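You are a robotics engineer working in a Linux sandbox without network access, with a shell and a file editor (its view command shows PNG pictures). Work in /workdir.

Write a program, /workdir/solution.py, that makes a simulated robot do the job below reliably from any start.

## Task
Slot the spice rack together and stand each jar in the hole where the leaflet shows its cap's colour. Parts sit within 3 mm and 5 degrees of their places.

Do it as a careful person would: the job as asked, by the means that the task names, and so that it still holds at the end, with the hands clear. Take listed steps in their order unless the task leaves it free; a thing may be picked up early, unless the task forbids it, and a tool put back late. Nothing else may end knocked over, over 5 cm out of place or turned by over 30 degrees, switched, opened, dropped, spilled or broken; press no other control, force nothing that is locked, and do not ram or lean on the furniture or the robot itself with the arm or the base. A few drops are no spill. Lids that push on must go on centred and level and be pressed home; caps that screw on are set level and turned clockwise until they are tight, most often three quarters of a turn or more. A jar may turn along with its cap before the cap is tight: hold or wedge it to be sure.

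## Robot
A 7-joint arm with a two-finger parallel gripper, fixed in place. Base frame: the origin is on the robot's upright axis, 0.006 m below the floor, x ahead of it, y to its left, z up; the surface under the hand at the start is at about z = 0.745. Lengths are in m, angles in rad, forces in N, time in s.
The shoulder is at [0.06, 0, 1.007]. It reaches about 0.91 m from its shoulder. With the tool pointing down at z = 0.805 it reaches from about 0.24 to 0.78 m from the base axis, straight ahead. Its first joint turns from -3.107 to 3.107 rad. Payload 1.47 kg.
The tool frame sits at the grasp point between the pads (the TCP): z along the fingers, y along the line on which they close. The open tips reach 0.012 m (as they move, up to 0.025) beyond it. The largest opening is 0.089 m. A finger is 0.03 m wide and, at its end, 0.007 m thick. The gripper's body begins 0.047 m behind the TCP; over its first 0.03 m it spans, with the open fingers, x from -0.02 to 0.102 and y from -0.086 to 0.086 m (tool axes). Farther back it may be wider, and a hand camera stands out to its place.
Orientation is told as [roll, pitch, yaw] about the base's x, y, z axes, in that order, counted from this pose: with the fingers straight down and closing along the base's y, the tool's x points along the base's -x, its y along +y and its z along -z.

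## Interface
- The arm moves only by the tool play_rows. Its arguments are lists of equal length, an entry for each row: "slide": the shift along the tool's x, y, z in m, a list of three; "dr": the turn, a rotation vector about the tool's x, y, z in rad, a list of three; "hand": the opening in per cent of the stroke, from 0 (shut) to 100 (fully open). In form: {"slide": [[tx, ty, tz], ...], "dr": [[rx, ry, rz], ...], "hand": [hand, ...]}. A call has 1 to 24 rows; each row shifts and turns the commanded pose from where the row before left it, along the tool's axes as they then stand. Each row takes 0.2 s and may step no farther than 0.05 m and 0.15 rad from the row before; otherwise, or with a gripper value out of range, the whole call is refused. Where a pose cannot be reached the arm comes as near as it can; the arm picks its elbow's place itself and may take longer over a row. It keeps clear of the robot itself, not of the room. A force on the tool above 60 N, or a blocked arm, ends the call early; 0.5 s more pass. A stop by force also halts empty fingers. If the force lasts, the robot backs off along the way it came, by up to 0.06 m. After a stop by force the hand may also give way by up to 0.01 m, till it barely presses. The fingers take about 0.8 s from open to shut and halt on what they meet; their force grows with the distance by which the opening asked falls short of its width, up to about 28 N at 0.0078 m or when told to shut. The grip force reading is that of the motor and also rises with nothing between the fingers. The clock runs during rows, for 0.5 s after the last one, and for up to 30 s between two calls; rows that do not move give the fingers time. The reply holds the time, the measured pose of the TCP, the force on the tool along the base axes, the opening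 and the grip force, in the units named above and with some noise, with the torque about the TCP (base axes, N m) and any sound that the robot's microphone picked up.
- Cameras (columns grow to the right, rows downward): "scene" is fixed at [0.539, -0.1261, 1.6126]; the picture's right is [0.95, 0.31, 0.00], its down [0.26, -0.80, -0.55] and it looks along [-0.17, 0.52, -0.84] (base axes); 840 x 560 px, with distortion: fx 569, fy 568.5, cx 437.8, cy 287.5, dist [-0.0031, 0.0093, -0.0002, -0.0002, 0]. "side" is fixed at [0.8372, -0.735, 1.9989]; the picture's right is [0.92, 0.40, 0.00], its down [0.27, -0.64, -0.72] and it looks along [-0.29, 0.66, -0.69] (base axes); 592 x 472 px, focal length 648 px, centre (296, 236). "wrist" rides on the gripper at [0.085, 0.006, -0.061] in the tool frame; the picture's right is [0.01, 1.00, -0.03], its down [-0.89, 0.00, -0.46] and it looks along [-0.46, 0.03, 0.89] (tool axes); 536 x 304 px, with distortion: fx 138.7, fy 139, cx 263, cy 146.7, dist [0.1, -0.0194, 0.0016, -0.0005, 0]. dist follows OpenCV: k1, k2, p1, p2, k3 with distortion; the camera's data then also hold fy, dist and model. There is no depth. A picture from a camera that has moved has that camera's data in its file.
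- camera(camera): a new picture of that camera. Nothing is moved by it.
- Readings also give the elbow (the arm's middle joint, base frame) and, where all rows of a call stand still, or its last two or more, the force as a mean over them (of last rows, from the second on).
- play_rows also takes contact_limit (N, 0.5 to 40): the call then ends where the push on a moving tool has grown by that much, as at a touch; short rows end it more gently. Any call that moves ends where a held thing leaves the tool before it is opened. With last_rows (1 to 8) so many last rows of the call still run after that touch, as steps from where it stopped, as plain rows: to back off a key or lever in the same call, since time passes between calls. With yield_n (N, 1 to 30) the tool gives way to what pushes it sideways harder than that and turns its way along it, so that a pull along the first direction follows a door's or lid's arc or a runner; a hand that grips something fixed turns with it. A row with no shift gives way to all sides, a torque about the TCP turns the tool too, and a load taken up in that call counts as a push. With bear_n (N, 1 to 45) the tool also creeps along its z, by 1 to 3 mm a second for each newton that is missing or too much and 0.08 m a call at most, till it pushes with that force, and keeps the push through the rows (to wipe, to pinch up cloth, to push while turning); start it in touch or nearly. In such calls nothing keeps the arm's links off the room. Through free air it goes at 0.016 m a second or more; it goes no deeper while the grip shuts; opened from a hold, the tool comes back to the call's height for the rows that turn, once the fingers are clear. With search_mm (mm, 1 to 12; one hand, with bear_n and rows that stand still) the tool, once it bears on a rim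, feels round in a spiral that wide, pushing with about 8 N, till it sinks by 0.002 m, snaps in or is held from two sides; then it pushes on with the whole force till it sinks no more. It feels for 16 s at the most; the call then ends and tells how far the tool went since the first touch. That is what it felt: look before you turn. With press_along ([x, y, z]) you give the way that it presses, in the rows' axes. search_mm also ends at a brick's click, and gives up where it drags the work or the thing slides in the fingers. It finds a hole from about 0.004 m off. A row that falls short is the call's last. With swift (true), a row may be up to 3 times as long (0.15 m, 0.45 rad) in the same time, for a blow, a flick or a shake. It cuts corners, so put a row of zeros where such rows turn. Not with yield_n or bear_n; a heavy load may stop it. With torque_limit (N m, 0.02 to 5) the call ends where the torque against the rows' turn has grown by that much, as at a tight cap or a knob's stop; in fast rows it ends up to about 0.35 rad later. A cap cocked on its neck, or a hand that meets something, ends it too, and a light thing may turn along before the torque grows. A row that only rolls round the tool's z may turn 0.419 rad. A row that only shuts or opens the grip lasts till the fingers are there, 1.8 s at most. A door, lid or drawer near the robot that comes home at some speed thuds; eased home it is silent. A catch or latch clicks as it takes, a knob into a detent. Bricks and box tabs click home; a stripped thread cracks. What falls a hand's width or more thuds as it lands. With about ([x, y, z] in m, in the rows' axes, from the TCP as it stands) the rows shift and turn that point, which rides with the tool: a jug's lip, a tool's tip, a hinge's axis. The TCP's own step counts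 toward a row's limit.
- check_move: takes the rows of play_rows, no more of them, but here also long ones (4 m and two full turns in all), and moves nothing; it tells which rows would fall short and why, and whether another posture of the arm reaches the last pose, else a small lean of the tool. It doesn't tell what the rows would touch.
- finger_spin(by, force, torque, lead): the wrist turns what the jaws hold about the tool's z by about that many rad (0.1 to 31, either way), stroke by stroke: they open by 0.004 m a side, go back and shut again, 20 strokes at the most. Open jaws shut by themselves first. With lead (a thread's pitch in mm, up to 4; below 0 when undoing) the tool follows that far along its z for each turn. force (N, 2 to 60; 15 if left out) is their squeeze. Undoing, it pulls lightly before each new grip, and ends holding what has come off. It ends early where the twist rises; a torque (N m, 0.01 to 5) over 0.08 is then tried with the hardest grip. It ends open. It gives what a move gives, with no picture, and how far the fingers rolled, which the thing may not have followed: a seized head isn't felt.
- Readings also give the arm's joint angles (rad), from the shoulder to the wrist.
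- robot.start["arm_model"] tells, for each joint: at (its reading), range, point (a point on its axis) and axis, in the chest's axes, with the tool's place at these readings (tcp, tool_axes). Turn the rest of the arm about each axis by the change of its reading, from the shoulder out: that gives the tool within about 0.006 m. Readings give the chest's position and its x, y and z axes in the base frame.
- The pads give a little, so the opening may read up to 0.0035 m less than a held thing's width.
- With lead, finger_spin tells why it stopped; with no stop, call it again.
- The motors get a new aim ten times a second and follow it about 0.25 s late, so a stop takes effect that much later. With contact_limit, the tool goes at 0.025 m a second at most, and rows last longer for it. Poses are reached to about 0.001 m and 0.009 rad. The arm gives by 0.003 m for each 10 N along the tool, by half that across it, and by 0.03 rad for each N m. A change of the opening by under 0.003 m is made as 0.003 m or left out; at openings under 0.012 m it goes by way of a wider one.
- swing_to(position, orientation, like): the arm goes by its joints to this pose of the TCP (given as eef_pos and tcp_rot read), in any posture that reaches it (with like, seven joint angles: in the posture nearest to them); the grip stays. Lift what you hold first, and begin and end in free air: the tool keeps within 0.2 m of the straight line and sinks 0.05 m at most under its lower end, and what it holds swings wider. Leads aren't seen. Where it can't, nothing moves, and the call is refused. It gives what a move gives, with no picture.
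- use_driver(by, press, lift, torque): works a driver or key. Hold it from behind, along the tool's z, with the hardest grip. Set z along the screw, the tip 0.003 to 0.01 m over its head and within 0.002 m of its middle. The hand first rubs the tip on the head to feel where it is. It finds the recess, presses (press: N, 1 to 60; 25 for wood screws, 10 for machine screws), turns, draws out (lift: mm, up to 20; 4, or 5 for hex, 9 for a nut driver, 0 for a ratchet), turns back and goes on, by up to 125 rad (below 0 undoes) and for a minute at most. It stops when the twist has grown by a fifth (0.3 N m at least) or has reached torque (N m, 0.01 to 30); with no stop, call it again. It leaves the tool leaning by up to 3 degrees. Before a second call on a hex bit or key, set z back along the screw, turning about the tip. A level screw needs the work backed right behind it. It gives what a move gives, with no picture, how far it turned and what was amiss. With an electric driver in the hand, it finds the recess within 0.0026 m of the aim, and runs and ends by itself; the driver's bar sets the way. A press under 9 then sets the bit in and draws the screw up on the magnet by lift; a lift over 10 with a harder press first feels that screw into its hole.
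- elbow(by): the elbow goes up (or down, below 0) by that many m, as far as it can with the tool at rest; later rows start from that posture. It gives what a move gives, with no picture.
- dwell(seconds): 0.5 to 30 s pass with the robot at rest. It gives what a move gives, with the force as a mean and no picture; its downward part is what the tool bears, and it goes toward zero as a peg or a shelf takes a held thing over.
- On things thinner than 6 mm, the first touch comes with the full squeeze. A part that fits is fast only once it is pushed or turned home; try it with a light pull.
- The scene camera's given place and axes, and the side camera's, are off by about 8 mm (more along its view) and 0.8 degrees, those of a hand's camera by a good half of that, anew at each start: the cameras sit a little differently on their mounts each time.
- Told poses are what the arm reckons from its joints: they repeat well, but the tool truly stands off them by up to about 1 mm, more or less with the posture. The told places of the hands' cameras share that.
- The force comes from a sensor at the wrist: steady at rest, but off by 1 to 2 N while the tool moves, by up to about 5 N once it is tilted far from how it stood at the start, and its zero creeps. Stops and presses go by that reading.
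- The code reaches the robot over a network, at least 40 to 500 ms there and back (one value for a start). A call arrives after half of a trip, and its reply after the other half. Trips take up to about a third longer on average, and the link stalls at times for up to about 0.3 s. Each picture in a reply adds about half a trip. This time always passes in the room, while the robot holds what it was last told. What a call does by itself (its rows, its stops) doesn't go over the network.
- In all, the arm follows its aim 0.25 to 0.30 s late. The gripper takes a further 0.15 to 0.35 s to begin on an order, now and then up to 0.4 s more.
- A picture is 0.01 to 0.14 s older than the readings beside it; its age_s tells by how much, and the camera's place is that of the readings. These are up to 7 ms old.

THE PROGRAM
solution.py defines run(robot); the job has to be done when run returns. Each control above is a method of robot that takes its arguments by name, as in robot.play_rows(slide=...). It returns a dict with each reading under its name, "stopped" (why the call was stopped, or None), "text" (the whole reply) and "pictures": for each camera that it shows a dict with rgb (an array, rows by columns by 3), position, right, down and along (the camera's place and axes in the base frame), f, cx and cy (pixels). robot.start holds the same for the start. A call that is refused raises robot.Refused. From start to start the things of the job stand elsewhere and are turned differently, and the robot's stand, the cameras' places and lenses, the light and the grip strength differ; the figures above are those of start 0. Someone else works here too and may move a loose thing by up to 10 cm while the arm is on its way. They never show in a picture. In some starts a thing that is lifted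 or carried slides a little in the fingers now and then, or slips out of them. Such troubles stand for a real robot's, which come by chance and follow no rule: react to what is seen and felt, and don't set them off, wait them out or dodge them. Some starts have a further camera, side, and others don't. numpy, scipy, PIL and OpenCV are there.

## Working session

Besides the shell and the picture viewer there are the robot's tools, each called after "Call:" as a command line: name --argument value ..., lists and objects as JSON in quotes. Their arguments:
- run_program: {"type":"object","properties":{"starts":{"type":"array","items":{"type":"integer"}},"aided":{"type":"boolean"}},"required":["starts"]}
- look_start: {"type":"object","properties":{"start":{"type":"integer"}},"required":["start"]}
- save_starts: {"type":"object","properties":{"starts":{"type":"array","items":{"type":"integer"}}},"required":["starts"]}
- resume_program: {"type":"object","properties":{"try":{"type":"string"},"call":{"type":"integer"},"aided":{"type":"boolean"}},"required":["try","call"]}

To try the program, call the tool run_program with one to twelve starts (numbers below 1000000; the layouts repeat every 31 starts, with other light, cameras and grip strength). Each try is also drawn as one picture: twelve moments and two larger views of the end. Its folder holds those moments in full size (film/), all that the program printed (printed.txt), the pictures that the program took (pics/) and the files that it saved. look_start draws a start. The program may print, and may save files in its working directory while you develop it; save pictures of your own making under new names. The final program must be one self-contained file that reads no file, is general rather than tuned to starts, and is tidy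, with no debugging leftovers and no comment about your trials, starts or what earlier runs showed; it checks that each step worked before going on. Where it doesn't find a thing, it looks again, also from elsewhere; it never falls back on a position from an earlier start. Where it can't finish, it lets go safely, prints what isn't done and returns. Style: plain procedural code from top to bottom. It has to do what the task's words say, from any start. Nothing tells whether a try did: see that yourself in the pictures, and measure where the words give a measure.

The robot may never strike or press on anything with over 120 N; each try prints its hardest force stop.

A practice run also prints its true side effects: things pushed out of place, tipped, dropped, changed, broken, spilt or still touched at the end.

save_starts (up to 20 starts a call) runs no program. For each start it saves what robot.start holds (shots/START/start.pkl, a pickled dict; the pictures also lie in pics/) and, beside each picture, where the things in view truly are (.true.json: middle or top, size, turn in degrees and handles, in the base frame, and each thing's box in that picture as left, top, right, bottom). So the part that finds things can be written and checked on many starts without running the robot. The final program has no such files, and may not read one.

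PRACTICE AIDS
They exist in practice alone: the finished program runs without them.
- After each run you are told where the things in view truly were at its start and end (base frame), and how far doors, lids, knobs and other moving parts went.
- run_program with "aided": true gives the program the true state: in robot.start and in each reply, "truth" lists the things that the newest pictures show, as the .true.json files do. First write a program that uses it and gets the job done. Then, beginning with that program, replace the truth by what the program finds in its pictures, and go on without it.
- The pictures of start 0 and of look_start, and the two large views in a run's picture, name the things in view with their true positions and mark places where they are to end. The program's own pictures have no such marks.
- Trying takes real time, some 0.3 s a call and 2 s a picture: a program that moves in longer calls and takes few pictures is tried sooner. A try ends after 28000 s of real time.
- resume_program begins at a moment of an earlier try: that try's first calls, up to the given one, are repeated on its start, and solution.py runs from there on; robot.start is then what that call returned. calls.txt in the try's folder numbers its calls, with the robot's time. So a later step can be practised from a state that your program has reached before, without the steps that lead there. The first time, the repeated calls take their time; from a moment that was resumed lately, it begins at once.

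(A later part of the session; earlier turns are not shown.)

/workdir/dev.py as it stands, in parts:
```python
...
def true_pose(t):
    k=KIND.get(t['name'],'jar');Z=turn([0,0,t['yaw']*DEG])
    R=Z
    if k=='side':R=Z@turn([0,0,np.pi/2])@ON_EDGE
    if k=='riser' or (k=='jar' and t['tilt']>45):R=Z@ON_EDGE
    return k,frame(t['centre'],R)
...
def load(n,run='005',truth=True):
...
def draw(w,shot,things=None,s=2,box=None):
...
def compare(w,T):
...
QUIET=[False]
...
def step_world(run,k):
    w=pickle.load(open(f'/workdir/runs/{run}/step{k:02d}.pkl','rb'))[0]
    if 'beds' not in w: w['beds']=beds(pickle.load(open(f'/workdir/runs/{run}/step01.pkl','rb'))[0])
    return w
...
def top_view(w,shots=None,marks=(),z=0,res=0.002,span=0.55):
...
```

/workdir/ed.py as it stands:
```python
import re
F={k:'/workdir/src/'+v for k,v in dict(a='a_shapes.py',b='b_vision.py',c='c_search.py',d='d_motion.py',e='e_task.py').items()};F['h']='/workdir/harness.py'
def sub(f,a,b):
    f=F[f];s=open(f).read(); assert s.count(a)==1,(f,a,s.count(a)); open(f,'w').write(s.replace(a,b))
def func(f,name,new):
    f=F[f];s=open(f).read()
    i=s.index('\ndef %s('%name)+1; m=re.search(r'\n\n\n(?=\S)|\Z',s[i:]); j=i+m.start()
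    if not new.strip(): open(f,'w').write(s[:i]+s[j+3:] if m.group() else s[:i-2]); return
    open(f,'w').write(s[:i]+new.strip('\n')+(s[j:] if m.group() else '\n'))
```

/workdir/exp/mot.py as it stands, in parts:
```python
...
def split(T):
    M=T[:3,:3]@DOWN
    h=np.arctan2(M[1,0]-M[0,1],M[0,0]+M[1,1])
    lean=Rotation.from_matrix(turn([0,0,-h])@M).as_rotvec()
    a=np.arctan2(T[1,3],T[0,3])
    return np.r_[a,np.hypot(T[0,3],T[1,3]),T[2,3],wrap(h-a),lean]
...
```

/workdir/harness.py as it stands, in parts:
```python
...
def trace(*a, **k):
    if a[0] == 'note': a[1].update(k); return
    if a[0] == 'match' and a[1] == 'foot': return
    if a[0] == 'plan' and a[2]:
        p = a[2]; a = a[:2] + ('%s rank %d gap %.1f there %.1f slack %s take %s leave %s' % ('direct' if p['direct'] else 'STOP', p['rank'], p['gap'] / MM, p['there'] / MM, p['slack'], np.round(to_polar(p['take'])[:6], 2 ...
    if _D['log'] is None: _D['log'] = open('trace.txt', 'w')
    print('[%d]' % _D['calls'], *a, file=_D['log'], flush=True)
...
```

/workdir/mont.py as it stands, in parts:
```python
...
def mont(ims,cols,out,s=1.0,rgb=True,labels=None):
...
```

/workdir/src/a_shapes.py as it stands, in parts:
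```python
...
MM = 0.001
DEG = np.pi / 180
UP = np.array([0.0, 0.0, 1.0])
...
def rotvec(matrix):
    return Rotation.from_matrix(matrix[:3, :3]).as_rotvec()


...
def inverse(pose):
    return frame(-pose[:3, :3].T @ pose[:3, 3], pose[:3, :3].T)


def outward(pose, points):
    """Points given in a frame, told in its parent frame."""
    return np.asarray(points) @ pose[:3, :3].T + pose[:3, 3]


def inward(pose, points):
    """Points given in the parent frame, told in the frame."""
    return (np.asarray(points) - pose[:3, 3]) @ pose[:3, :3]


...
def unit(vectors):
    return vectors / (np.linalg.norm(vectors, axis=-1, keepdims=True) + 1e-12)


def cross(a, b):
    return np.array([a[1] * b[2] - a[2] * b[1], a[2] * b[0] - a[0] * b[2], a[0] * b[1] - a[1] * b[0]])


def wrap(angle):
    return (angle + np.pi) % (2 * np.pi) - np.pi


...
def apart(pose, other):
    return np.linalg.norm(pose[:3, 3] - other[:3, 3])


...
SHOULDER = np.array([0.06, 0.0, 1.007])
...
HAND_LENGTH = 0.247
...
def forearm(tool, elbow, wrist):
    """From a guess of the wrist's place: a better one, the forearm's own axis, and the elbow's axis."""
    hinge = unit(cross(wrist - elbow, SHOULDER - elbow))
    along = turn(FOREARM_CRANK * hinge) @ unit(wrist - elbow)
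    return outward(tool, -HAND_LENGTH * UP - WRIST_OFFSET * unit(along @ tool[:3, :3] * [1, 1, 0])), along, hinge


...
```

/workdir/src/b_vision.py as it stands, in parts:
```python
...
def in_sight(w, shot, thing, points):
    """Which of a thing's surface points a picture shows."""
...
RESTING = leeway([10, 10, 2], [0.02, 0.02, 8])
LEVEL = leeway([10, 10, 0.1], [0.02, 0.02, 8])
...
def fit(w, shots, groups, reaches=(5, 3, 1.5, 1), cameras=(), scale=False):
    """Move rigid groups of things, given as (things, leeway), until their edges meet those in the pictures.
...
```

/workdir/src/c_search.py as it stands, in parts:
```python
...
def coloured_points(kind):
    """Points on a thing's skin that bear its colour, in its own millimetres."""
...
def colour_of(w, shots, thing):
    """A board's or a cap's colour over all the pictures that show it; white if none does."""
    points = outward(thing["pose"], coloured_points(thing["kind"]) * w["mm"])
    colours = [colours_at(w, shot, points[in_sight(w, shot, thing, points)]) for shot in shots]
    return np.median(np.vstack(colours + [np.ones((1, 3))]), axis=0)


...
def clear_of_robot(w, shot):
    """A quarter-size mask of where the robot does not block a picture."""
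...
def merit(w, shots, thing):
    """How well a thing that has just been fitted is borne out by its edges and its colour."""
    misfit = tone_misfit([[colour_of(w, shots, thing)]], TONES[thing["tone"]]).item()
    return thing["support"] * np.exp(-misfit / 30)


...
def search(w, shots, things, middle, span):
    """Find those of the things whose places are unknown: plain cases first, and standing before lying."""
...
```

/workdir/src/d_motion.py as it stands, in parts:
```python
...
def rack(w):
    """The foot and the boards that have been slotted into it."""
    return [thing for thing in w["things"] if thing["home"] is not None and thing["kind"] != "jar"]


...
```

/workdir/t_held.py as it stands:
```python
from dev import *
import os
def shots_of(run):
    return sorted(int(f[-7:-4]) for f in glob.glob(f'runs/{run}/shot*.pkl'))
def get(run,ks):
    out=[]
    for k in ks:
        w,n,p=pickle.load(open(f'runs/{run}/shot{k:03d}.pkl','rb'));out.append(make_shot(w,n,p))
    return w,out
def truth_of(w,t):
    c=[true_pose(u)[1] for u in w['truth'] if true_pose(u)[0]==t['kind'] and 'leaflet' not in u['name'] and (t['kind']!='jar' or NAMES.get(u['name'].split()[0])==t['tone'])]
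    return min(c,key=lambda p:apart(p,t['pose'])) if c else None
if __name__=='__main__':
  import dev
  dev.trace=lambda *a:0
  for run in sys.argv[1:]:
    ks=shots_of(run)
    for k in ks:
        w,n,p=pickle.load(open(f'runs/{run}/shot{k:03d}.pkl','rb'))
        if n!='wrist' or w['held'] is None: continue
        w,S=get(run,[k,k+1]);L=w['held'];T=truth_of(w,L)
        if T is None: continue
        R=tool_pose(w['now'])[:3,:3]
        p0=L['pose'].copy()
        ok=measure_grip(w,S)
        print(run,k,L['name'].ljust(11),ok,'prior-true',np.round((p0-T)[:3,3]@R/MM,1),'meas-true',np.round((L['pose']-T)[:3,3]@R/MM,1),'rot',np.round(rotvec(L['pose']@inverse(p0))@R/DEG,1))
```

View /workdir/runs/013_start0/film.png

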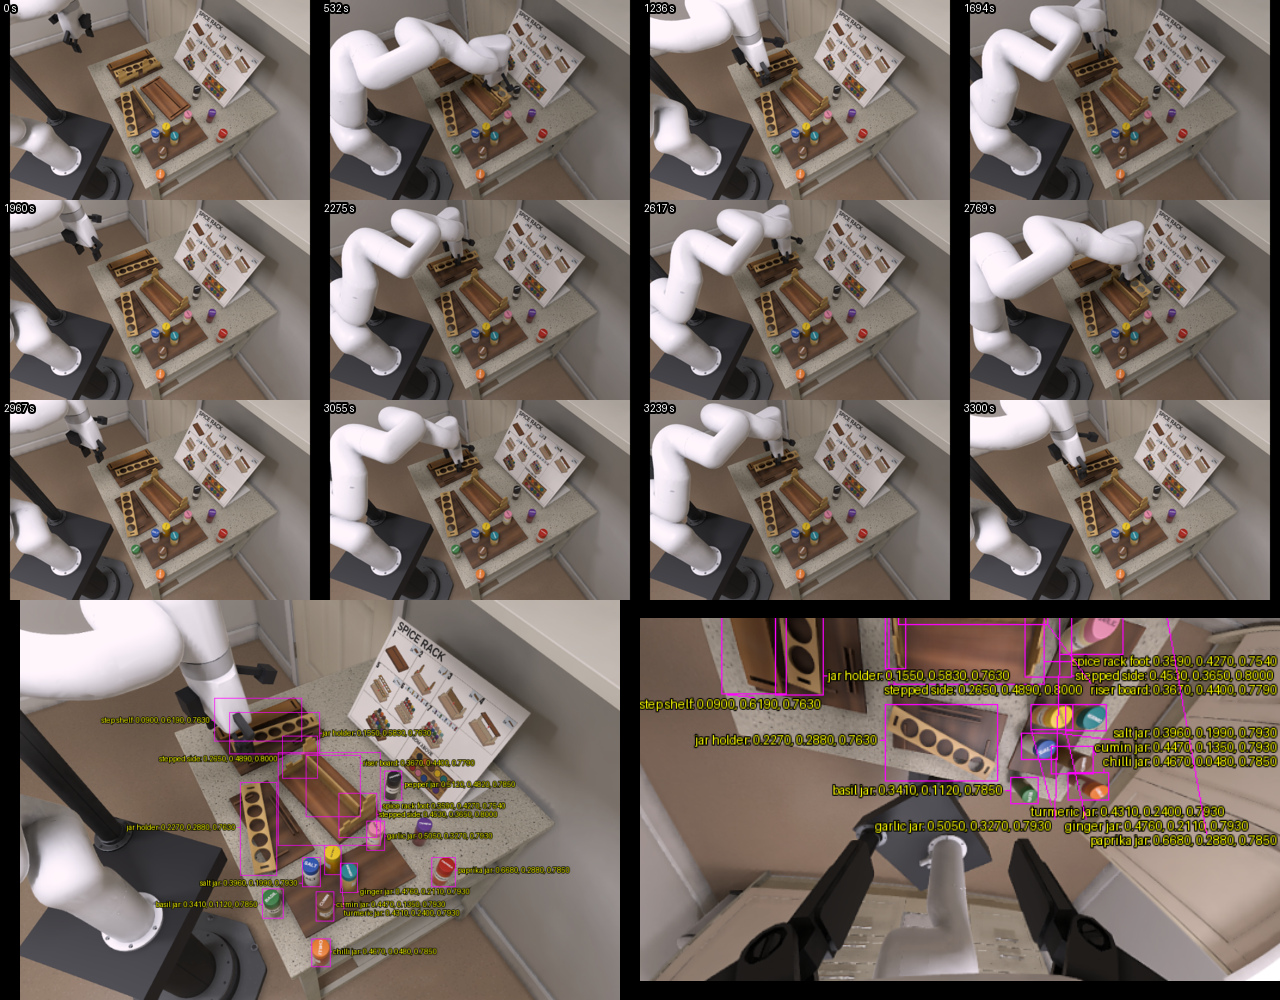

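```bash
cd /workdir && sed -i "s/int(f\[-7:-4\])/int(f.split('shot')[-1][:-4])/" t_held.py && cat > t_x.py <<'E'
from t_held import *
run='013_start0'
ks=shots_of(run)
for k in [k for k in ks if 100<k<1200]:
    w,n,p=pickle.load(open(f'runs/{run}/shot{k:03d}.pkl','rb'))
    if n!='scene' or w['held'] is None:continue
    T=w['truth'];F=true_pose(T[0])[1]
    s='%d foot err %s %.1f|bel %s'%(k,np.round(inward(F,w['foot']['pose'][:3,3])/MM,1),rotvec(inverse(F)@w['foot']['pose'])[2]/DEG,np.round(inward(w['foot']['pose'],w['held']['pose'][:3,3])/MM,1))
    for t in T:
        if t['name'] in('stepped side','step shelf'):
            s+=' %s %s y%.0f t%.0f'%(t['name'][-5:],np.round(inward(F,t['centre'])/MM,1),wrap((t['yaw']-T[0]['yaw'])*DEG)/DEG,t['tilt'])
    print(s)
print([ (t['name'],t['size']) for t in T[:7]])
w,S=get(run,[201,202]);from PIL import Image
mont([draw(w,S[0],[w['held']]+rack(w),4,(160,0,400,200)),cv2.resize(np.clip(S[0]['image'][0:200,160:400]*200,0,255).astype(np.uint8),None,fx=4,fy=4,interpolation=cv2.INTER_CUBIC)],2,'v/a.png',1)
E
python3 t_x.py; grep -A14 "STEP 4" runs/010_start0/trace.txt | cut -c1-150; grep "peck" runs/013_start0/trace.txt | sed -n '7,400p' | awk '{print $1,$3,$4,$5,$6,$7,$8,$9}' | awk 'NR>17 && NR<70'
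```

```text
151 foot err [-0.3 -0.1 -1. ] 0.1|bel [  0.2  33.5 129.3]  side [-112.1   -0.    46. ] y0 t0  side [112.9   0.6  46. ] y0 t0 shelf [-330.3    7.3    9. ] y-100 t0
202 foot err [ 0.3  1.2 -1. ] 0.1|bel [  0.2  33.2 149.4]  side [-112.1   -0.    46. ] y0 t0  side [112.9   0.6  46. ] y0 t0 shelf [-330.     8.7    9. ] y-100 t0
245 foot err [-0.  -1.2 -1. ] 0.2|bel [ -0.1  34.  139.4]  side [-112.4   -1.4   46. ] y0 t0  side [113.4  -0.3  46. ] y0 t0 shelf [-330.3    7.3    9. ] y-100 t0
288 foot err [-0.7  0.5 -1. ] 0.3|bel [-254.6    5.9   50.4]  side [-112.9   -0.6   46. ] y0 t0  side [112.1   0.   46. ] y0 t0 shelf [-330.8    8.1    9. ] y-100 t0
329 foot err [-0.1  0.  -1. ] 0.3|bel [ -0.3  32.5 128.8]  side [-112.9   -0.6   46. ] y0 t0  side [112.1   0.   46. ] y0 t0 shelf [-330.8    8.1    9. ] y-100 t0
372 foot err [-0.2  0.  -1. ] 0.2|bel [  0.4  33.6 149.5]  side [-113.7   -1.1   46. ] y0 t0  side [112.9   0.6  46. ] y0 t0 shelf [-330.8    8.1    9. ] y-100 t0
447 foot err [ 0.1  1.2 -1. ] -0.6|bel [  1.4  33.1 139.6]  side [-112.4    0.5   46. ] y0 t0  side [112.9  -1.4  46. ] y0 t0 shelf [-330.3   15.3    9. ] y-101 t0
490 foot err [ 0.2 -0.6 -1. ] -0.4|bel [-255.     8.8   51.1]  side [-112.7   -0.8   46. ] y0 t0  side [112.9  -1.4  46. ] y0 t0 shelf [-330.3   15.3    9. ] y-101 t0
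537 foot err [-0.  -0.5 -1.1] -0.3|bel [ -0.2  33.4 129.4]  side [-112.7   -0.8   46. ] y0 t0  side [112.9  -1.4  46. ] y0 t0 shelf [-330.3   15.3    9. ] y-101 t0
584 foot err [ 0.9  0.7 -1.1] -0.3|bel [  0.   32.8 149.4]  side [-112.4    0.5   46. ] y0 t0  side [113.2  -0.   46. ] y0 t0 shelf [-330.    16.7    9. ] y-101 t0
631 foot err [ 0.7  0.  -1. ] -0.3|bel [  1.7  33.  139.5]  side [-112.4    0.5   46. ] y0 t0  side [112.4  -0.5  46. ] y0 t0 shelf [-330.    16.7    9. ] y-101 t0
678 foot err [ 0.2 -0.1 -1. ] -0.3|bel [-254.4   11.4   52.2]  side [-113.2    0.    46. ] y0 t0  side [112.9  -1.4  46. ] y0 t0 shelf [-330.    16.7    9. ] y-101 t0
757 foot err [-0.5 -0.2 -1.2] -0.3|bel [  0.1  32.7 128. ]  side [-113.2    0.    46. ] y0 t0  side [112.9  -1.4  46. ] y0 t0 shelf [-330.    16.7    9. ] y-101 t0
818 foot err [-0.5 -0.6 -1.2] -0.3|bel [  1.4  34.  149.5]  side [-112.4    0.5   46. ] y0 t0  side [112.4  -0.5  46. ] y0 t0 shelf [-330.    16.7    9. ] y-101 t0
881 foot err [ 0.1 -0.9 -1.2] 0.7|bel [  0.6  34.1 139. ]  side [-113.2   -2.    46. ] y1 t0  side [112.9   0.6  46. ] y1 t0 shelf [-329.7   10.1    9. ] y-100 t0
956 foot err [-0.1  0.9 -1.2] 0.5|bel [-253.7   12.1   52.1]  side [-112.4   -1.4   46. ] y0 t0  side [112.9   0.6  46. ] y0 t0 shelf [-329.4   11.5    9. ] y-100 t0
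1005 foot err [-0.1 -0.2 -1.1] 0.4|bel [ -0.4  33.1 128.2]  side [-112.4   -1.4   46. ] y0 t0  side [112.9   0.6  46. ] y0 t0 shelf [-329.4   11.5    9. ] y-100 t0
1048 foot err [ 0.1 -0.5 -1.1] 0.4|bel [ -0.   33.9 149.7]  side [-112.4   -1.4   46. ] y0 t0  side [113.4  -0.3  46. ] y0 t0 shelf [-329.4   11.5    9. ] y-100 t0
1091 foot err [ 0.3 -0.7 -1.1] 0.2|bel [  0.5  34.6 139.5]  side [-112.1   -0.    46. ] y0 t0  side [112.9   0.6  46. ] y0 t0 shelf [-329.4   11.5    9. ] y-100 t0
1134 foot err [-0.3  0.3 -1.1] 0.2|bel [-253.8   13.1   49.6]  side [-112.1   -0.    46. ] y0 t0  side [112.9   0.6  46. ] y0 t0 shelf [-329.4   11.5    9. ] y-100 t0
[('spice rack foot', [0.249, 0.129, 0.017]), ('stepped side', [0.006, 0.111, 0.099]), ('jar holder', [0.249, 0.05, 0.006]), ('stepped side', [0.006, 0.111, 0.099]), ('jar holder', [0.249, 0.05, 0.006]), ('riser board', [0.203, 0.006, 0.057]), ('step shelf', [0.249, 0.05, 0.006])]
[187] False [[-0.3, 1.6, 25.0], [-0.2, 1.6, 33.4]]
[189] False [[-0.7, -1.0, 24.9], [-0.5, -1.0, 33.3]]
[191] False [[1.1, 0.6, 25.0], [1.3, 0.6, 33.4]]
[193] False [[-1.0, 0.9, 25.1], [-0.9, 0.9, 33.2]]
[195] False [[0.6, -0.4, 25.2], [0.8, -0.4, 33.2]]
[197] False [[0.4, 1.8, 24.8], [0.5, 1.8, 32.9]]
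[199] False [[-1.2, -1.0, 25.0], [-1.0, -1.0, 33.4]]
[204] True [[0.9, 0.1, 37.9], [1.0, 0.3, 45.3]]
[206] True [[-0.2, 0.2, 34.5], [-0.2, 0.4, 36.5]]
[208] False [[0.2, 0.3, 28.9], [0.4, 0.4, 37.4]]
[210] False [[0.4, 0.7, 25.7], [0.6, 0.8, 34.2]]
[212] False [[0.4, -0.2, 25.3], [0.5, -0.0, 33.8]]
[214] False [[0.3, 1.3, 25.3], [0.5, 1.5, 33.8]]
[216] False [[-0.2, 0.6, 25.4], [-0.0, 0.8, 33.9]]
[218] False [[0.6, 0.8, 25.3], [0.7, 0.9, 33.8]]
[220] False [[-0.5, 1.5, 25.1], [-0.3, 1.7, 33.6]]
[222] False [[0.1, 0.1, 25.3], [0.2, 0.2, 33.8]]
[224] False [[0.7, 1.8, 25.1], [0.8, 1.9, 33.6]]
[226] False [[-1.0, 0.9, 25.2], [-0.9, 1.1, 33.7]]
[228] False [[1.2, 0.3, 25.2], [1.4, 0.5, 33.7]]
[230] False [[-0.1, 2.1, 25.1], [0.0, 2.2, 33.6]]
[232] False [[-0.5, -0.2, 25.2], [-0.3, 0.0, 33.7]]
[234] False [[1.7, 1.2, 25.3], [1.9, 1.4, 33.8]]
[236] False [[-1.3, 1.1, 25.1], [-1.1, 1.3, 33.6]]
[238] False [[1.1, -0.8, 25.1], [1.3, -0.6, 33.6]]
[240] False [[0.7, 2.3, 25.0], [0.9, 2.4, 33.5]]
[242] False [[-1.4, 0.7, 25.2], [-1.2, 0.8, 33.7]]
[247] True [[0.5, -0.0, 37.2], [0.7, 0.2, 46.2]]
[249] True [[0.2, -0.1, 34.5], [0.2, 0.0, 37.4]]
[251] False [[0.3, 0.3, 26.3], [0.5, 0.5, 34.9]]
[253] False [[-0.2, -0.2, 25.0], [-0.0, -0.1, 33.6]]
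[255] False [[0.7, -0.7, 25.0], [0.9, -0.5, 33.6]]
[257] False [[0.1, 0.6, 24.9], [0.3, 0.8, 33.5]]
[259] False [[-0.5, -0.6, 24.9], [-0.3, -0.5, 33.5]]
[261] False [[0.3, -0.5, 24.8], [0.4, -0.3, 33.4]]
[263] False [[-0.5, 0.2, 24.7], [-0.3, 0.4, 33.3]]
[265] False [[-0.0, -1.2, 24.8], [0.1, -1.0, 33.4]]
[267] False [[0.4, 0.7, 25.0], [0.6, 0.8, 33.6]]
[269] False [[-1.7, -0.5, 24.9], [-1.5, -0.3, 33.5]]
[271] False [[0.6, -1.0, 24.7], [0.7, -0.9, 33.3]]
[273] False [[-0.6, 0.3, 24.7], [-0.5, 0.5, 33.3]]
[275] False [[-1.0, -1.4, 24.6], [-0.8, -1.3, 33.2]]
[277] False [[0.5, 0.2, 24.8], [0.7, 0.4, 33.4]]
[279] False [[-1.9, 0.2, 24.6], [-1.7, 0.4, 33.2]]
[281] False [[-0.1, -1.1, 24.8], [0.1, -0.9, 33.4]]
[283] False [[-0.3, 1.0, 24.8], [-0.1, 1.2, 33.4]]
[285] False [[-1.9, -1.1, 24.9], [-1.7, -0.5, 33.5]]
[331] True [[0.5, 0.0, 37.0], [0.7, -0.6, 46.2]]
[333] True [[-0.0, 0.2, 33.2], [-0.0, -0.2, 36.2]]
[335] False [[-0.0, 0.7, 27.4], [0.2, 0.1, 36.0]]
[337] False [[-0.3, 0.6, 27.2], [-0.1, -0.1, 35.8]]
[339] False [[1.0, 0.4, 27.1], [1.1, -0.3, 35.3]]grep: runs/010_start0/trace.txt: No such file or directory
```

View /workdir/v/a.png

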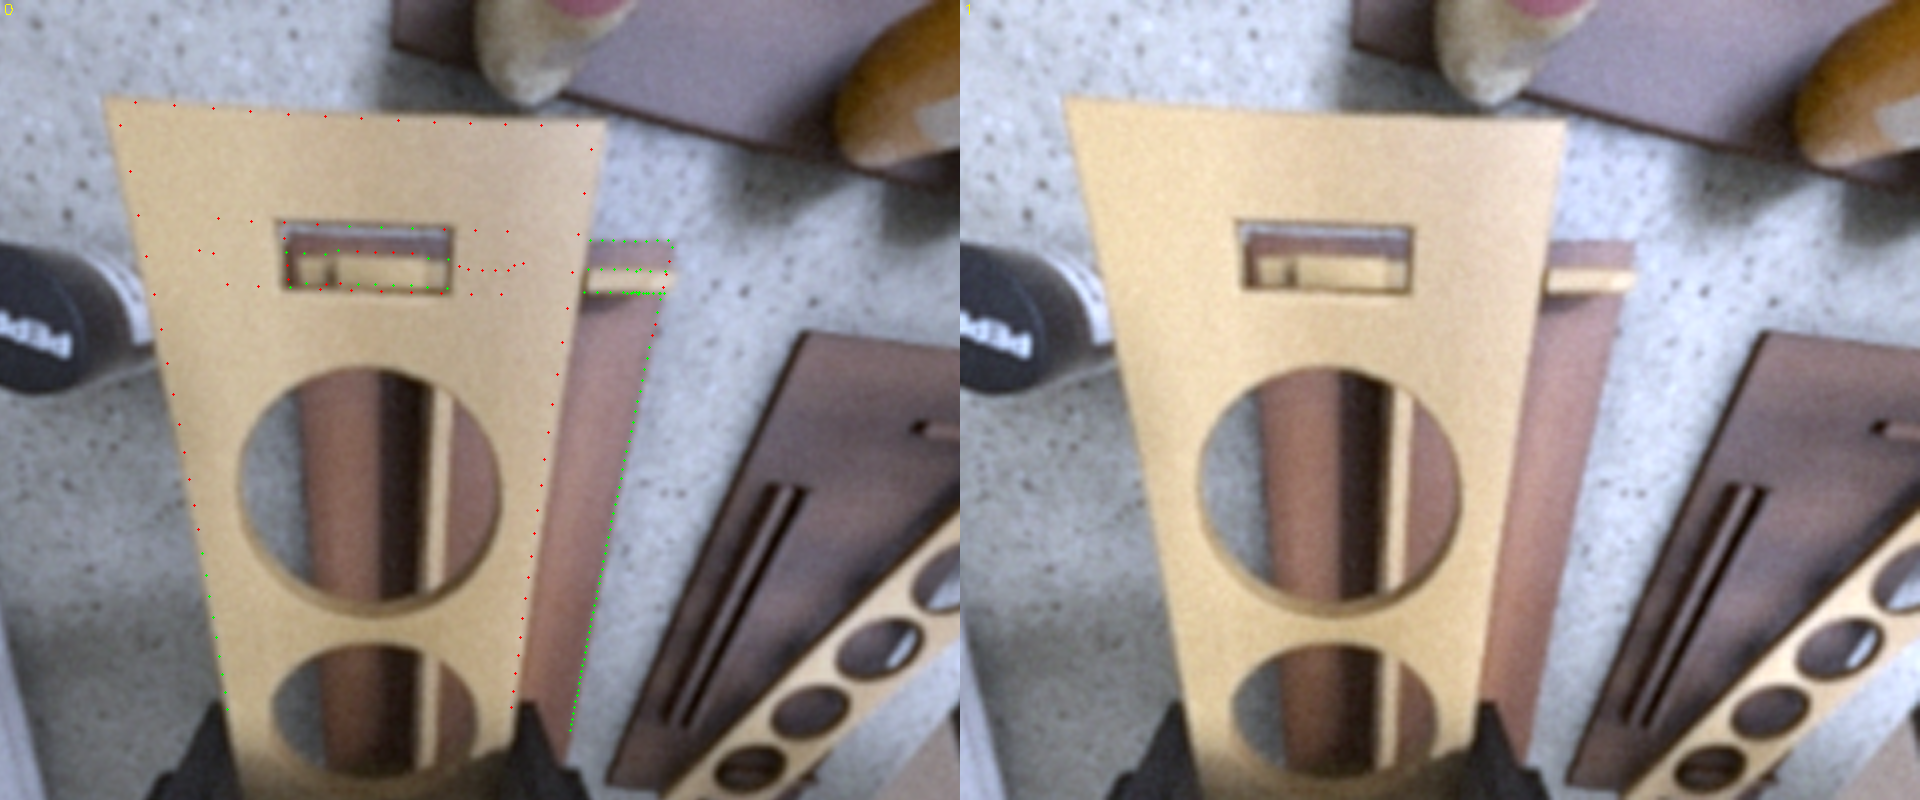

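```bash
cd /workdir && grep "match" runs/013_start0/trace.txt | grep -v jar | head -24; cat > t_x.py <<'E'
from t_held import *
run='013_start0'
ks=[k for k in shots_of(run) if 2<k<=28]
w0,S=get(run,ks);w=step_world(run,1);w['truth']=w0['truth']
print(compare(w,w['truth']))
QUIET[0]=True
for t in w['things'][:7]:
    fit(w,S,[([t],RESTING)],(1.5,1));c=colour_of(w,S,t)
    print(t['name'],np.round(t['pose'][:3,3],3),t['shown'],round(t['support'],2),round(merit(w,S,t),2),cv2.cvtColor(np.array([[c]],np.float32),cv2.COLOR_RGB2HSV).ravel())
mont([top_view(w,S,z=0.02,res=0.001,span=0.45)],1,'v/a.png',1)
E
python3 t_x.py
```

```text
[28] match holder [0.79 0.58 0.46]
[28] match holder [0.58 0.46 0.44]
[28] match riser [0.86 0.23 0.23]
[28] match side [0.77 0.7  0.32]
[28] match side [0.7  0.33 0.26]
[28] match shelf [0.74 0.76 0.41]
[28] match holder [0.45 0.  ]
[28] match holder [0.39 0.29 0.26]
[28] match holder [0.45 0.  ]
[28] match plan [0.89 0.68 0.27 0.12 0.29]
[118] match holder [0.44 0.38 0.31]
[118] match holder []
[118] match holder [0.44 0.38 0.31]
[118] match holder []
[127] match holder [0.38 0.33 0.25]
[127] match holder [0.4]
[127] match holder [0.38 0.33 0.25]
[127] match holder [0.4]
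[140] match holder [0.4  0.35 0.27]
[140] match holder []
[140] match holder [0.4  0.35 0.27]
[140] match holder []
[303] match holder [0.41 0.35 0.31]
[303] match holder [0.84 0.11]
 foo:0.7/0 hol:0.5/0 hol:10.0/1 ris:0.7/0 sid:0.5/0 sid:0.7/0 she:74.9/4 red:1.6/0 ora:1.1/0 yel:0.9/0 gre:1.0/0 tea:1.6/0 blu:1.0/0 purple jar:? pin:1.0/0 bro:1.4/0 bla:1.5/0
foot [0.363 0.431 0.754] 6415 0.88 0.86 [18.648  0.379  0.829]
holder [0.227 0.287 0.763] 3951 0.88 0.82 [35.418  0.29   1.151]
holder [0.147 0.581 0.756] 138 0.47 0.46 [34.527  0.313  0.657]
riser [0.276 0.354 0.78 ] 1312 0.9 0.87 [32.495  0.46   0.55 ]
side [0.149 0.483 0.803] 982 0.79 0.78 [35.7    0.484  0.622]
side [0.238 0.588 0.802] 1014 0.71 0.7 [36.873  0.484  0.651]
shelf [0.151 0.575 0.763] 1318 0.78 0.77 [32.75   0.356  0.667]
```

View /workdir/v/a.png

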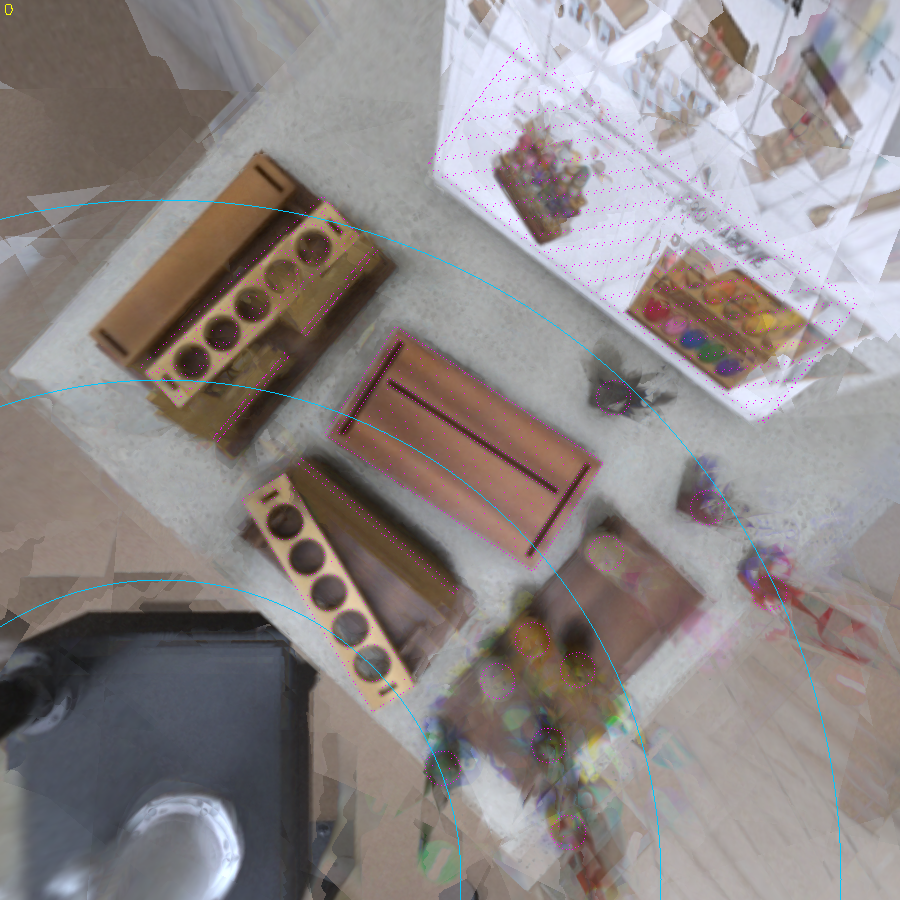

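```bash
cd /workdir && cat > t_x.py <<'E'
from t_held import *
run='013_start4'
ims=[]
for k,name in [(221,'teal jar'),(235,'brown jar')]:
    w,S=get(run,[k,k+1]);t=[t for t in w['things'] if t['name']==name][0]
    T=truth_of(w,t)
    fit(w,S,[([t],LEVEL)],(2,1.5));c=colour_of(w,S,t)
    pts=outward(t['pose'],coloured_points('jar')*w['mm'])
    print(name,None if T is None else apart(T,t['pose']),t['shown'],t['support'],c,[in_sight(w,s,t,pts).sum() for s in S])
    ims.append(draw(w,S[0],[t],2,(68,0,468,304)))
mont(ims,2,'v/a.png',1)
E
python3 t_x.py; sed -n '/STEP 15/,/STEP 16/p' runs/013_start8/trace.txt | grep -v "match" | cut -c1-150 | awk 'NR<22 || !/peck False/' | head -70
```

```text
teal jar 0.00212567262480649 66 0.24441633392125367 [0.926 0.925 0.909] [np.int64(4), np.int64(29)]
brown jar 0.0003698243337446894 77 0.771248926765021 [0.669 0.671 0.744] [np.int64(49), np.int64(6)]
[333] STEP 15 yellow jar real 967 cpu 97 sim 644 [1.011, 0.229, -0.052, 1.887, 0.0, 1.04, -0.684]
[333] plan yellow jar direct rank 6 gap 11.8 there 6.0 slack 0.02 take [ 0.41  0.46  0.83  1.05  0.   -0.79] leave [ 0.86  0.5   0.84  0.97  0.   -0.7
[336] refit yellow jar 1.93 [24] [ 0.5 -0.7  0. ] [-0.  0.  0.]
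[340] gripped 0.0388 0.0378 [0.3, 0.0, 0.2] [0.01, -0.01, 0.03]
[344] refit yellow jar 1.82 [18] [ 0.  -0.   0.6] [0.  0.2 0. ]
[344] refit yellow jar 1.92 [18] [-8.2  0.   0.8] [ 0.1 11.9 -0. ]
[344] refit foot 1.05 [157, 131, 155, 4, 26, 13, 60] [0.5 0.  0. ] [-0.  -0.  -0.1]
[346] peck False [[2.3, 3.8, 32.8], [-0.3, -3.6, 34.7]] [0.9, -2.2, -0.1] [-0.14, -0.12, -0.02]
[348] peck False [[0.9, 3.4, 28.7], [-1.8, -4.0, 38.6]] [0.6, -0.8, -0.3] [-0.03, -0.02, 0.02]
[350] peck False [[2.4, 3.9, 33.6], [-0.7, -4.5, 33.5]] [0.2, -1.5, 0.1] [-0.04, -0.05, -0.03]
[352] peck False [[0.8, 5.1, 33.8], [-2.3, -3.3, 33.7]] [0.1, -1.5, -0.2] [-0.09, -0.07, -0.01]
[354] peck False [[0.3, 2.5, 35.6], [-1.9, -3.7, 31.6]] [0.7, -0.8, -0.7] [0.0, -0.04, -0.01]
[356] peck False [[1.8, 3.2, 35.5], [-0.1, -2.0, 31.5]] [-0.1, -1.1, -0.1] [-0.04, -0.02, 0.0]
[358] peck False [[-4.1, -4.0, 39.0], [-0.7, 5.6, 28.9]] [0.1, -1.3, -0.6] [-0.08, -0.04, -0.02]
[360] peck False [[-1.1, -4.2, 41.9], [0.9, 1.7, 25.8]] [0.3, -0.6, -0.2] [0.01, -0.01, 0.01]
[362] peck False [[-1.2, -0.4, 33.4], [0.9, 5.4, 35.3]] [0.0, -0.4, 0.1] [0.05, -0.05, -0.02]
[364] peck False [[-2.6, -3.1, 30.0], [-1.3, 0.6, 37.9]] [0.4, -0.8, -0.2] [-0.03, -0.04, -0.01]
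[366] peck False [[0.6, -2.9, 31.5], [2.7, 3.0, 35.4]] [0.2, -0.6, -0.2] [0.05, -0.03, -0.04]
[368] peck False [[-2.4, -0.7, 32.2], [-0.3, 5.2, 36.1]] [0.2, -0.3, 0.1] [0.03, -0.04, 0.01]
[370] peck False [[-1.6, -4.5, 33.0], [-0.3, -0.8, 34.9]] [0.3, -0.4, 0.0] [0.02, 0.02, 0.02]
[372] peck False [[0.7, -0.9, 33.3], [2.8, 5.0, 35.2]] [0.1, -0.3, 0.3] [0.02, -0.06, -0.02]
[383] refit yellow jar 1.99 [18] [ 2.3 -0.2  1.2] [0.1 0.9 0. ]
[383] refit foot 1.29 [43, 95, 159, 11, 17, 32, 84] [-1.2  0.4  0. ] [-0.  -0.  -0.1]
[422] refit yellow jar 2.05 [21] [ 0.6 -0.   0.4] [ 0. -1.  0.]
[422] refit foot 1.29 [55, 103, 180, 12, 25, 34, 91] [0.4 0.2 0. ] [-0.  -0.  -0.1]
[458] SETBACK the yellow jar does not go in
[461] refit yellow jar 1.83 [60] [ 2.7 -0.1 -0.4] [ 0.1 -3.8  0.1]
[467] SETBACK look_round the arm did not get where it was sent (out of reach)
[468] SETBACK look_round the arm did not get where it was sent (out of reach)
[469] SETBACK look_round the arm did not get where it was sent (out of reach)
[469] plan yellow jar direct rank 7 gap 11.7 there 5.5 slack 0.02 take [ 1.37  0.6   0.81 -1.26  0.    0.79] leave [ 0.85  0.5   0.82 -2.17 -0.    0.7
[470] SETBACK the arm did not get where it was sent (out of reach)
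[472] SETBACK look_round the arm did not get where it was sent (out of reach)
[473] elbow [0.021, 0.075, 1.477, 1.709, 3.056, -1.421, -3.047]
[474]   now [0.021, 0.075, 1.477, 1.709, 3.056, -1.421, -3.046]
[484] refit foot 1.53 [686, 875, 830, 39, 113, 239, 503] [-0.7 -0.8 -0. ] [-0.  -0.   0.1]
[484] refit yellow jar 2.12 [258] [-0.6  2.1 -0.9] [ 0.  -0.  -0.7]
[484] refit black jar 1.73 [56] [-0.2  0.3 -0.5] [0. 0. 0.]
[484] plan yellow jar direct rank 8 gap 11.8 there 5.5 slack 0.02 take [ 1.38  0.61  0.81 -0.93  0.    0.53] leave [ 0.86  0.5   0.82 -2.35 -0.    0.5
[488] refit yellow jar 1.91 [97] [0.2 0.3 0. ] [ 0.  -0.  -0.4]
[492] gripped 0.0391 0.0378 [-0.3, -0.2, 0.3] [0.03, 0.0, 0.03]
[496] refit yellow jar 1.46 [37] [-0.5  0.   0.9] [ 0.   2.9 -0. ]
[496] refit yellow jar 1.56 [37] [0.3 0.  1.1] [-0.   3.9  0. ]
[496] refit foot 1.31 [278, 357, 191, 23, 115, 3, 137] [0.5 0.2 0.1] [ 0.  -0.  -0.1]
[500] peck True [[-2.1, -1.2, 24.6], [-0.8, 1.0, 30.8]] [0.3, 0.1, -1.4] [0.04, -0.03, 0.02]
[501] down [-0.2  1.   2. ] [0.2, -0.2, -0.2] [0.05, -0.05, -0.01]
[505] refit foot 1.26 [283, 327, 320, 15, 111, 8, 163] [-0.1  0.   0.1] [ 0.  -0.   0.1]
[505] refit yellow jar 1.88 [70] [ 1.3 -0.2 -2.7] [ 0.3 -0.4 -0. ]
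[505] sits yellow jar [-0.6 -0.8 -0.8] [-0.  -0.2 -0. ]
[505] STEP 16 black jar real 1389 cpu 112 sim 917 [0.925, 0.04, -0.155, 2.292, 0.658, 0.611, 1.756]
```

View /workdir/v/a.png

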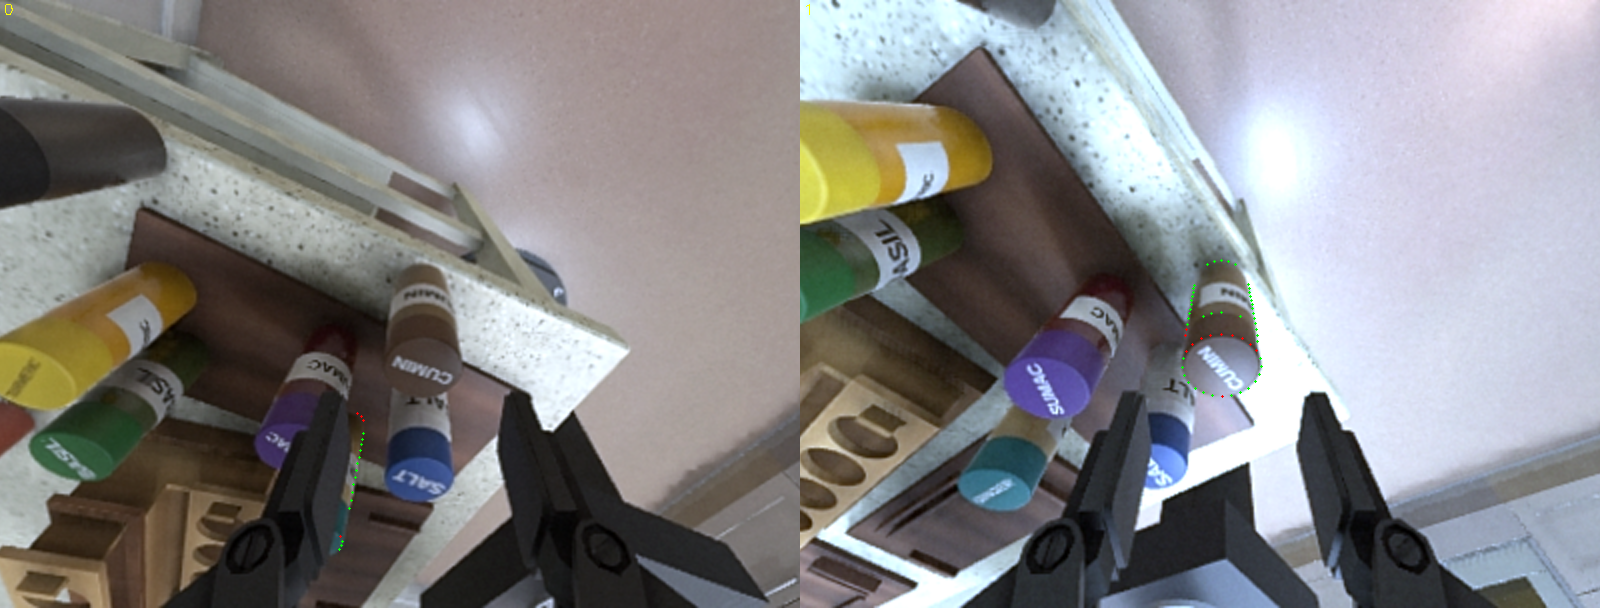

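```bash
cd /workdir && cat > t_x.py <<'E'
from t_held import *
import re
run='013_start4'
w,S=get(run,[221,222]);t=[t for t in w['things'] if t['name']=='teal jar'][0]
im=draw(w,S[1],[t],1)
m=cv2.resize(clear_of_robot(w,S[1]),im.shape[1::-1],interpolation=0)
im[m<0.5]=im[m<0.5]*[1,0.8,0.8]
mont([im],1,'v/a.png',1)
for d in sorted(glob.glob('runs/01[23]*')):
    txt=open(d+'/trace.txt').read();s=d[5:]+' %.2f'%(step_world(d[5:],1)['mm']/MM)
    for part in txt.split('STEP ')[12:17]:
        m=re.search(r'direct rank (\d+) gap \S+ there (\S+)',part)
        if m: s+=' | r%s %s p%d'%(m[1],m[2],part.count('peck False'))
    print(s)
E
python3 t_x.py;  sed -n '/STEP 16/,$p' runs/012_start3/trace.txt | grep -v "match" | cut -c1-150 | awk 'NR<12 || !/peck False/' | head -24
```

```text
012_start3 1.07 | r3 12.0 p0 | r2 4.3 p0 | r6 6.7 p0 | r2 3.4 p0 | r3 8.0 p25
012_start6 0.93 | r3 12.0 p0 | r1 2.2 p0 | r6 4.9 p0 | r1 2.9 p0 | r3 5.4 p0
013_start0 0.92
013_start1 0.95 | r0 6.7 p0 | r2 3.6 p0 | r2 3.3 p0 | r2 2.9 p0 | r3 4.3 p0
013_start10 1.01 | r5 11.9 p0 | r6 5.6 p1 | r6 6.3 p1 | r6 6.2 p1 | r3 6.6 p1
013_start11 1.00 | r0 6.5 p0 | r6 6.1 p0 | r6 6.0 p0 | r6 5.7 p0 | r5 8.4 p0
013_start14 0.97 | r0 6.2 p0 | r2 3.8 p0 | r2 3.8 p0 | r2 3.3 p0 | r3 4.6 p0
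013_start15 1.08
013_start4 0.97 | r0 6.9 p0 | r2 2.5 p0 | r2 3.9 p0 | r2 3.4 p0 | r3 5.2 p0
013_start5 0.95 | r0 6.7 p0 | r3 1.5 p0 | r3 1.1 p0 | r2 3.9 p4 | r3 5.5 p0
013_start7 0.96 | r3 12.0 p0 | r3 4.3 p0 | r0 9.1 p0 | r3 4.5 p0 | r3 4.8 p0
013_start8 1.04 | r0 7.7 p0 | r3 3.5 p0 | r2 2.8 p0 | r6 6.0 p55 | r3 8.4 p1
013_start9 0.98 | r3 12.0 p0 | r2 4.4 p1 | r2 4.3 p0 | r2 4.0 p0 | r3 5.6 p0
[345] STEP 16 black jar real 758 cpu 91 sim 685 [1.002, 0.449, -0.154, 1.576, 0.052, 1.108, 1.22]
[345] plan black jar direct rank 3 gap 12.0 there 8.0 slack 0.02 take [ 0.51  0.73  0.83 -0.04 -0.   -0.35] leave [ 0.78  0.59  0.85  1.1  -0.   -0.35
[348] refit black jar 1.7 [74] [-0.1 -0.4  0. ] [-0.  0.  0.]
[352] gripped 0.0403 0.0388 [0.0, 0.5, -0.1] [-0.06, -0.01, -0.02]
[356] refit black jar 1.37 [51] [ 0.6 -0.3 -0.1] [ 0.  -2.2 -0. ]
[356] refit black jar 1.47 [42] [ 0.5 -0.3  4.5] [0.1 5.7 0. ]
[356] refit foot 1.19 [218, 313, 180, 0, 3, 74, 121] [-0.1  0.2 -0. ] [ 0. -0. -0.]
[358] peck False [[-0.1, 0.7, 39.8], [-0.1, 0.6, 37.3]] [0.1, 0.6, -0.3] [-0.09, 0.02, 0.0]
[360] peck False [[-0.4, 0.2, 39.6], [-0.4, 0.1, 37.1]] [-0.1, 0.1, 0.0] [-0.1, 0.05, 0.01]
[362] peck False [[1.0, -0.0, 37.2], [1.0, -0.1, 34.7]] [0.2, 0.6, -1.6] [-0.09, 0.0, -0.01]
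[364] peck False [[-0.3, 1.8, 39.9], [-0.3, 1.6, 37.4]] [0.3, 0.6, -0.1] [-0.11, 0.03, 0.02]
[372] peck True [[0.6, -1.6, 30.3], [0.5, -1.7, 27.8]] [0.4, 0.5, -1.5] [-0.11, 0.02, 0.01]
[373] down [0.3 0.7 5.6] [0.2, 0.7, -0.2] [-0.1, 0.0, 0.0]
[374] down [0.1 0.5 5.5] [0.5, 1.0, -0.1] [-0.12, -0.01, 0.01]
[377] refit black jar 1.27 [44] [-1.4 -0.3  4.6] [0.1 7.7 0. ]
[377] refit foot 1.14 [217, 351, 200, 0, 3, 75, 125] [-0.4 -0.1 -0. ] [ 0.  -0.  -0.1]
[377] refit foot 1.14 [217, 350, 200, 0, 3, 75, 125] [ 0.  0. -0.] [ 0. -0. -0.]
[416] refit black jar 1.12 [37] [-0.5 -0.   0.1] [0.2 0.2 0. ]
[416] refit black jar 1.49 [38] [ -3.    0.2 -14.5] [-0.  -9.8 -0. ]
[416] refit black jar 1.6 [35] [  1.5   0.1 -10.1] [  0.  -14.3  -0. ]
[416] refit foot 1.09 [207, 290, 176, 4, 4, 75, 112] [-6.2  0.9  0. ] [-0.  -0.  -0.1]
[416] refit foot 1.09 [207, 290, 176, 4, 4, 75, 112] [-0. -0.  0.] [-0. -0. -0.]
[418] peck True [[-1.4, -2.1, 28.1], [-0.2, 1.4, 29.3]] [0.0, 0.6, -1.3] [-0.08, 0.0, -0.01]
[419] down [-0.1  1.7 -1.2] [0.2, 0.7, -0.4] [-0.05, 0.03, 0.01]
```

View /workdir/v/a.png

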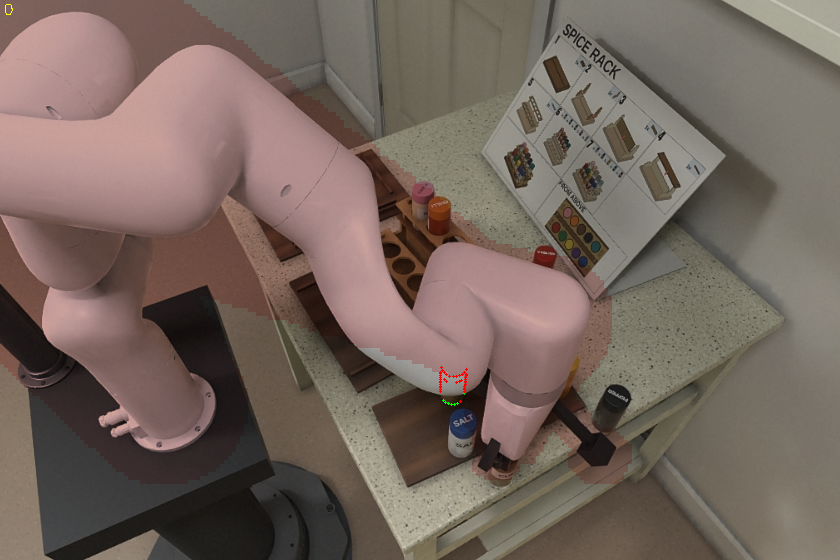

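```bash
cd /workdir && cat > t_moved.py <<'E'
"""t_moved.py PREFIX: things that moved by >6 mm between pictures while not being handled; in-hand slides"""
from t_held import *
for d in sorted(glob.glob('runs/%s*'%sys.argv[1]),key=lambda d:int(d.split('start')[1])):
    run=d[5:];prev={};out=[];ptcp=None
    for k in shots_of(run)[:400]:
        w=pickle.load(open(f'{d}/shot{k:03d}.pkl','rb'))[0]
        if not w['truth']: continue
        tcp=np.array(w['now']['eef_pos']);cur={}
        for t in w['truth']: cur.setdefault(t['name'],[]).append(np.array(t['centre']))
        for n,ps in cur.items():
            for p in ps:
                if n in prev and len(prev[n])>=len(ps):
                    q=min(prev[n],key=lambda q:np.linalg.norm(q-p))
                    if np.linalg.norm(q-p)>0.006 and np.linalg.norm((p-tcp)[:2])>0.045 and abs(p[2]-q[2])<0.012: out.append('%d %s %d'%(k,n,np.linalg.norm(q-p)/MM))
            if len(ps)>=len(prev.get(n,[])): prev[n]=ps
    if out: print(run,out[:8])
E
python3 t_moved.py "01[23]"
```

```text
012_start3 ['415 spice rack foot 6', '415 stepped side 6', '415 stepped side 6', '415 jar holder 6', '415 jar holder 6', '415 cumin jar 6', '415 ginger jar 6', '415 paprika jar 6']
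```

```bash
cd /workdir && cp -r src v/src_013 && cat > /tmp/e.py <<'E'
import sys;sys.path.insert(0,'/workdir')
from ed import *
func('a','arm_balls','''
def arm_balls(tool, elbow):
    """Centres and radii of balls that cover the arm from its base to its flange."""
    top, flange = outward(tool, [-HAND_LENGTH * UP, -0.18 * UP])
    wrist, along, _ = forearm(tool, elbow, top)
    chain = [SHOULDER - 0.25 * UP, SHOULDER, elbow, wrist, top, flange]
    centres = np.vstack([np.linspace(a, b, 2 + int(np.linalg.norm(b - a) / 0.04)) for a, b in zip(chain, chain[1:])])
    radii = np.minimum(0.045 + 0.14 * np.linalg.norm(centres - flange, axis=1), 0.1)
    aside = unit(cross(tool[:3, 2], along))
    bulge = [wrist - back * along + out * aside for back, out in [(0, 0.06), (0.05, 0.06), (0.1, 0.05)]]
    return np.vstack([centres, bulge]), np.r_[radii, [0.05] * len(bulge)]
''')
E
python3 /tmp/e.py; cat > t_x.py <<'E'
from t_held import *
ims=[]
for run,k in [('013_start4',222),('013_start8',344),('013_start10',None),('013_start1',None)]:
    if k is None: k=[k for k in shots_of(run) if k>150 and pickle.load(open(f'runs/{run}/shot{k:03d}.pkl','rb'))[1]=='scene'][12]
    w,S=get(run,[k])
    im=draw(w,S[0],[w['foot']],1)
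    m=cv2.resize(clear_of_robot(w,S[0]),im.shape[1::-1],interpolation=0)
    im[m<0.5]=im[m<0.5]*[1,0.7,0.7];ims.append(im)
mont(ims,2,'v/a.png',0.7)
E
python3 t_x.py
```

```text
(no output)
```

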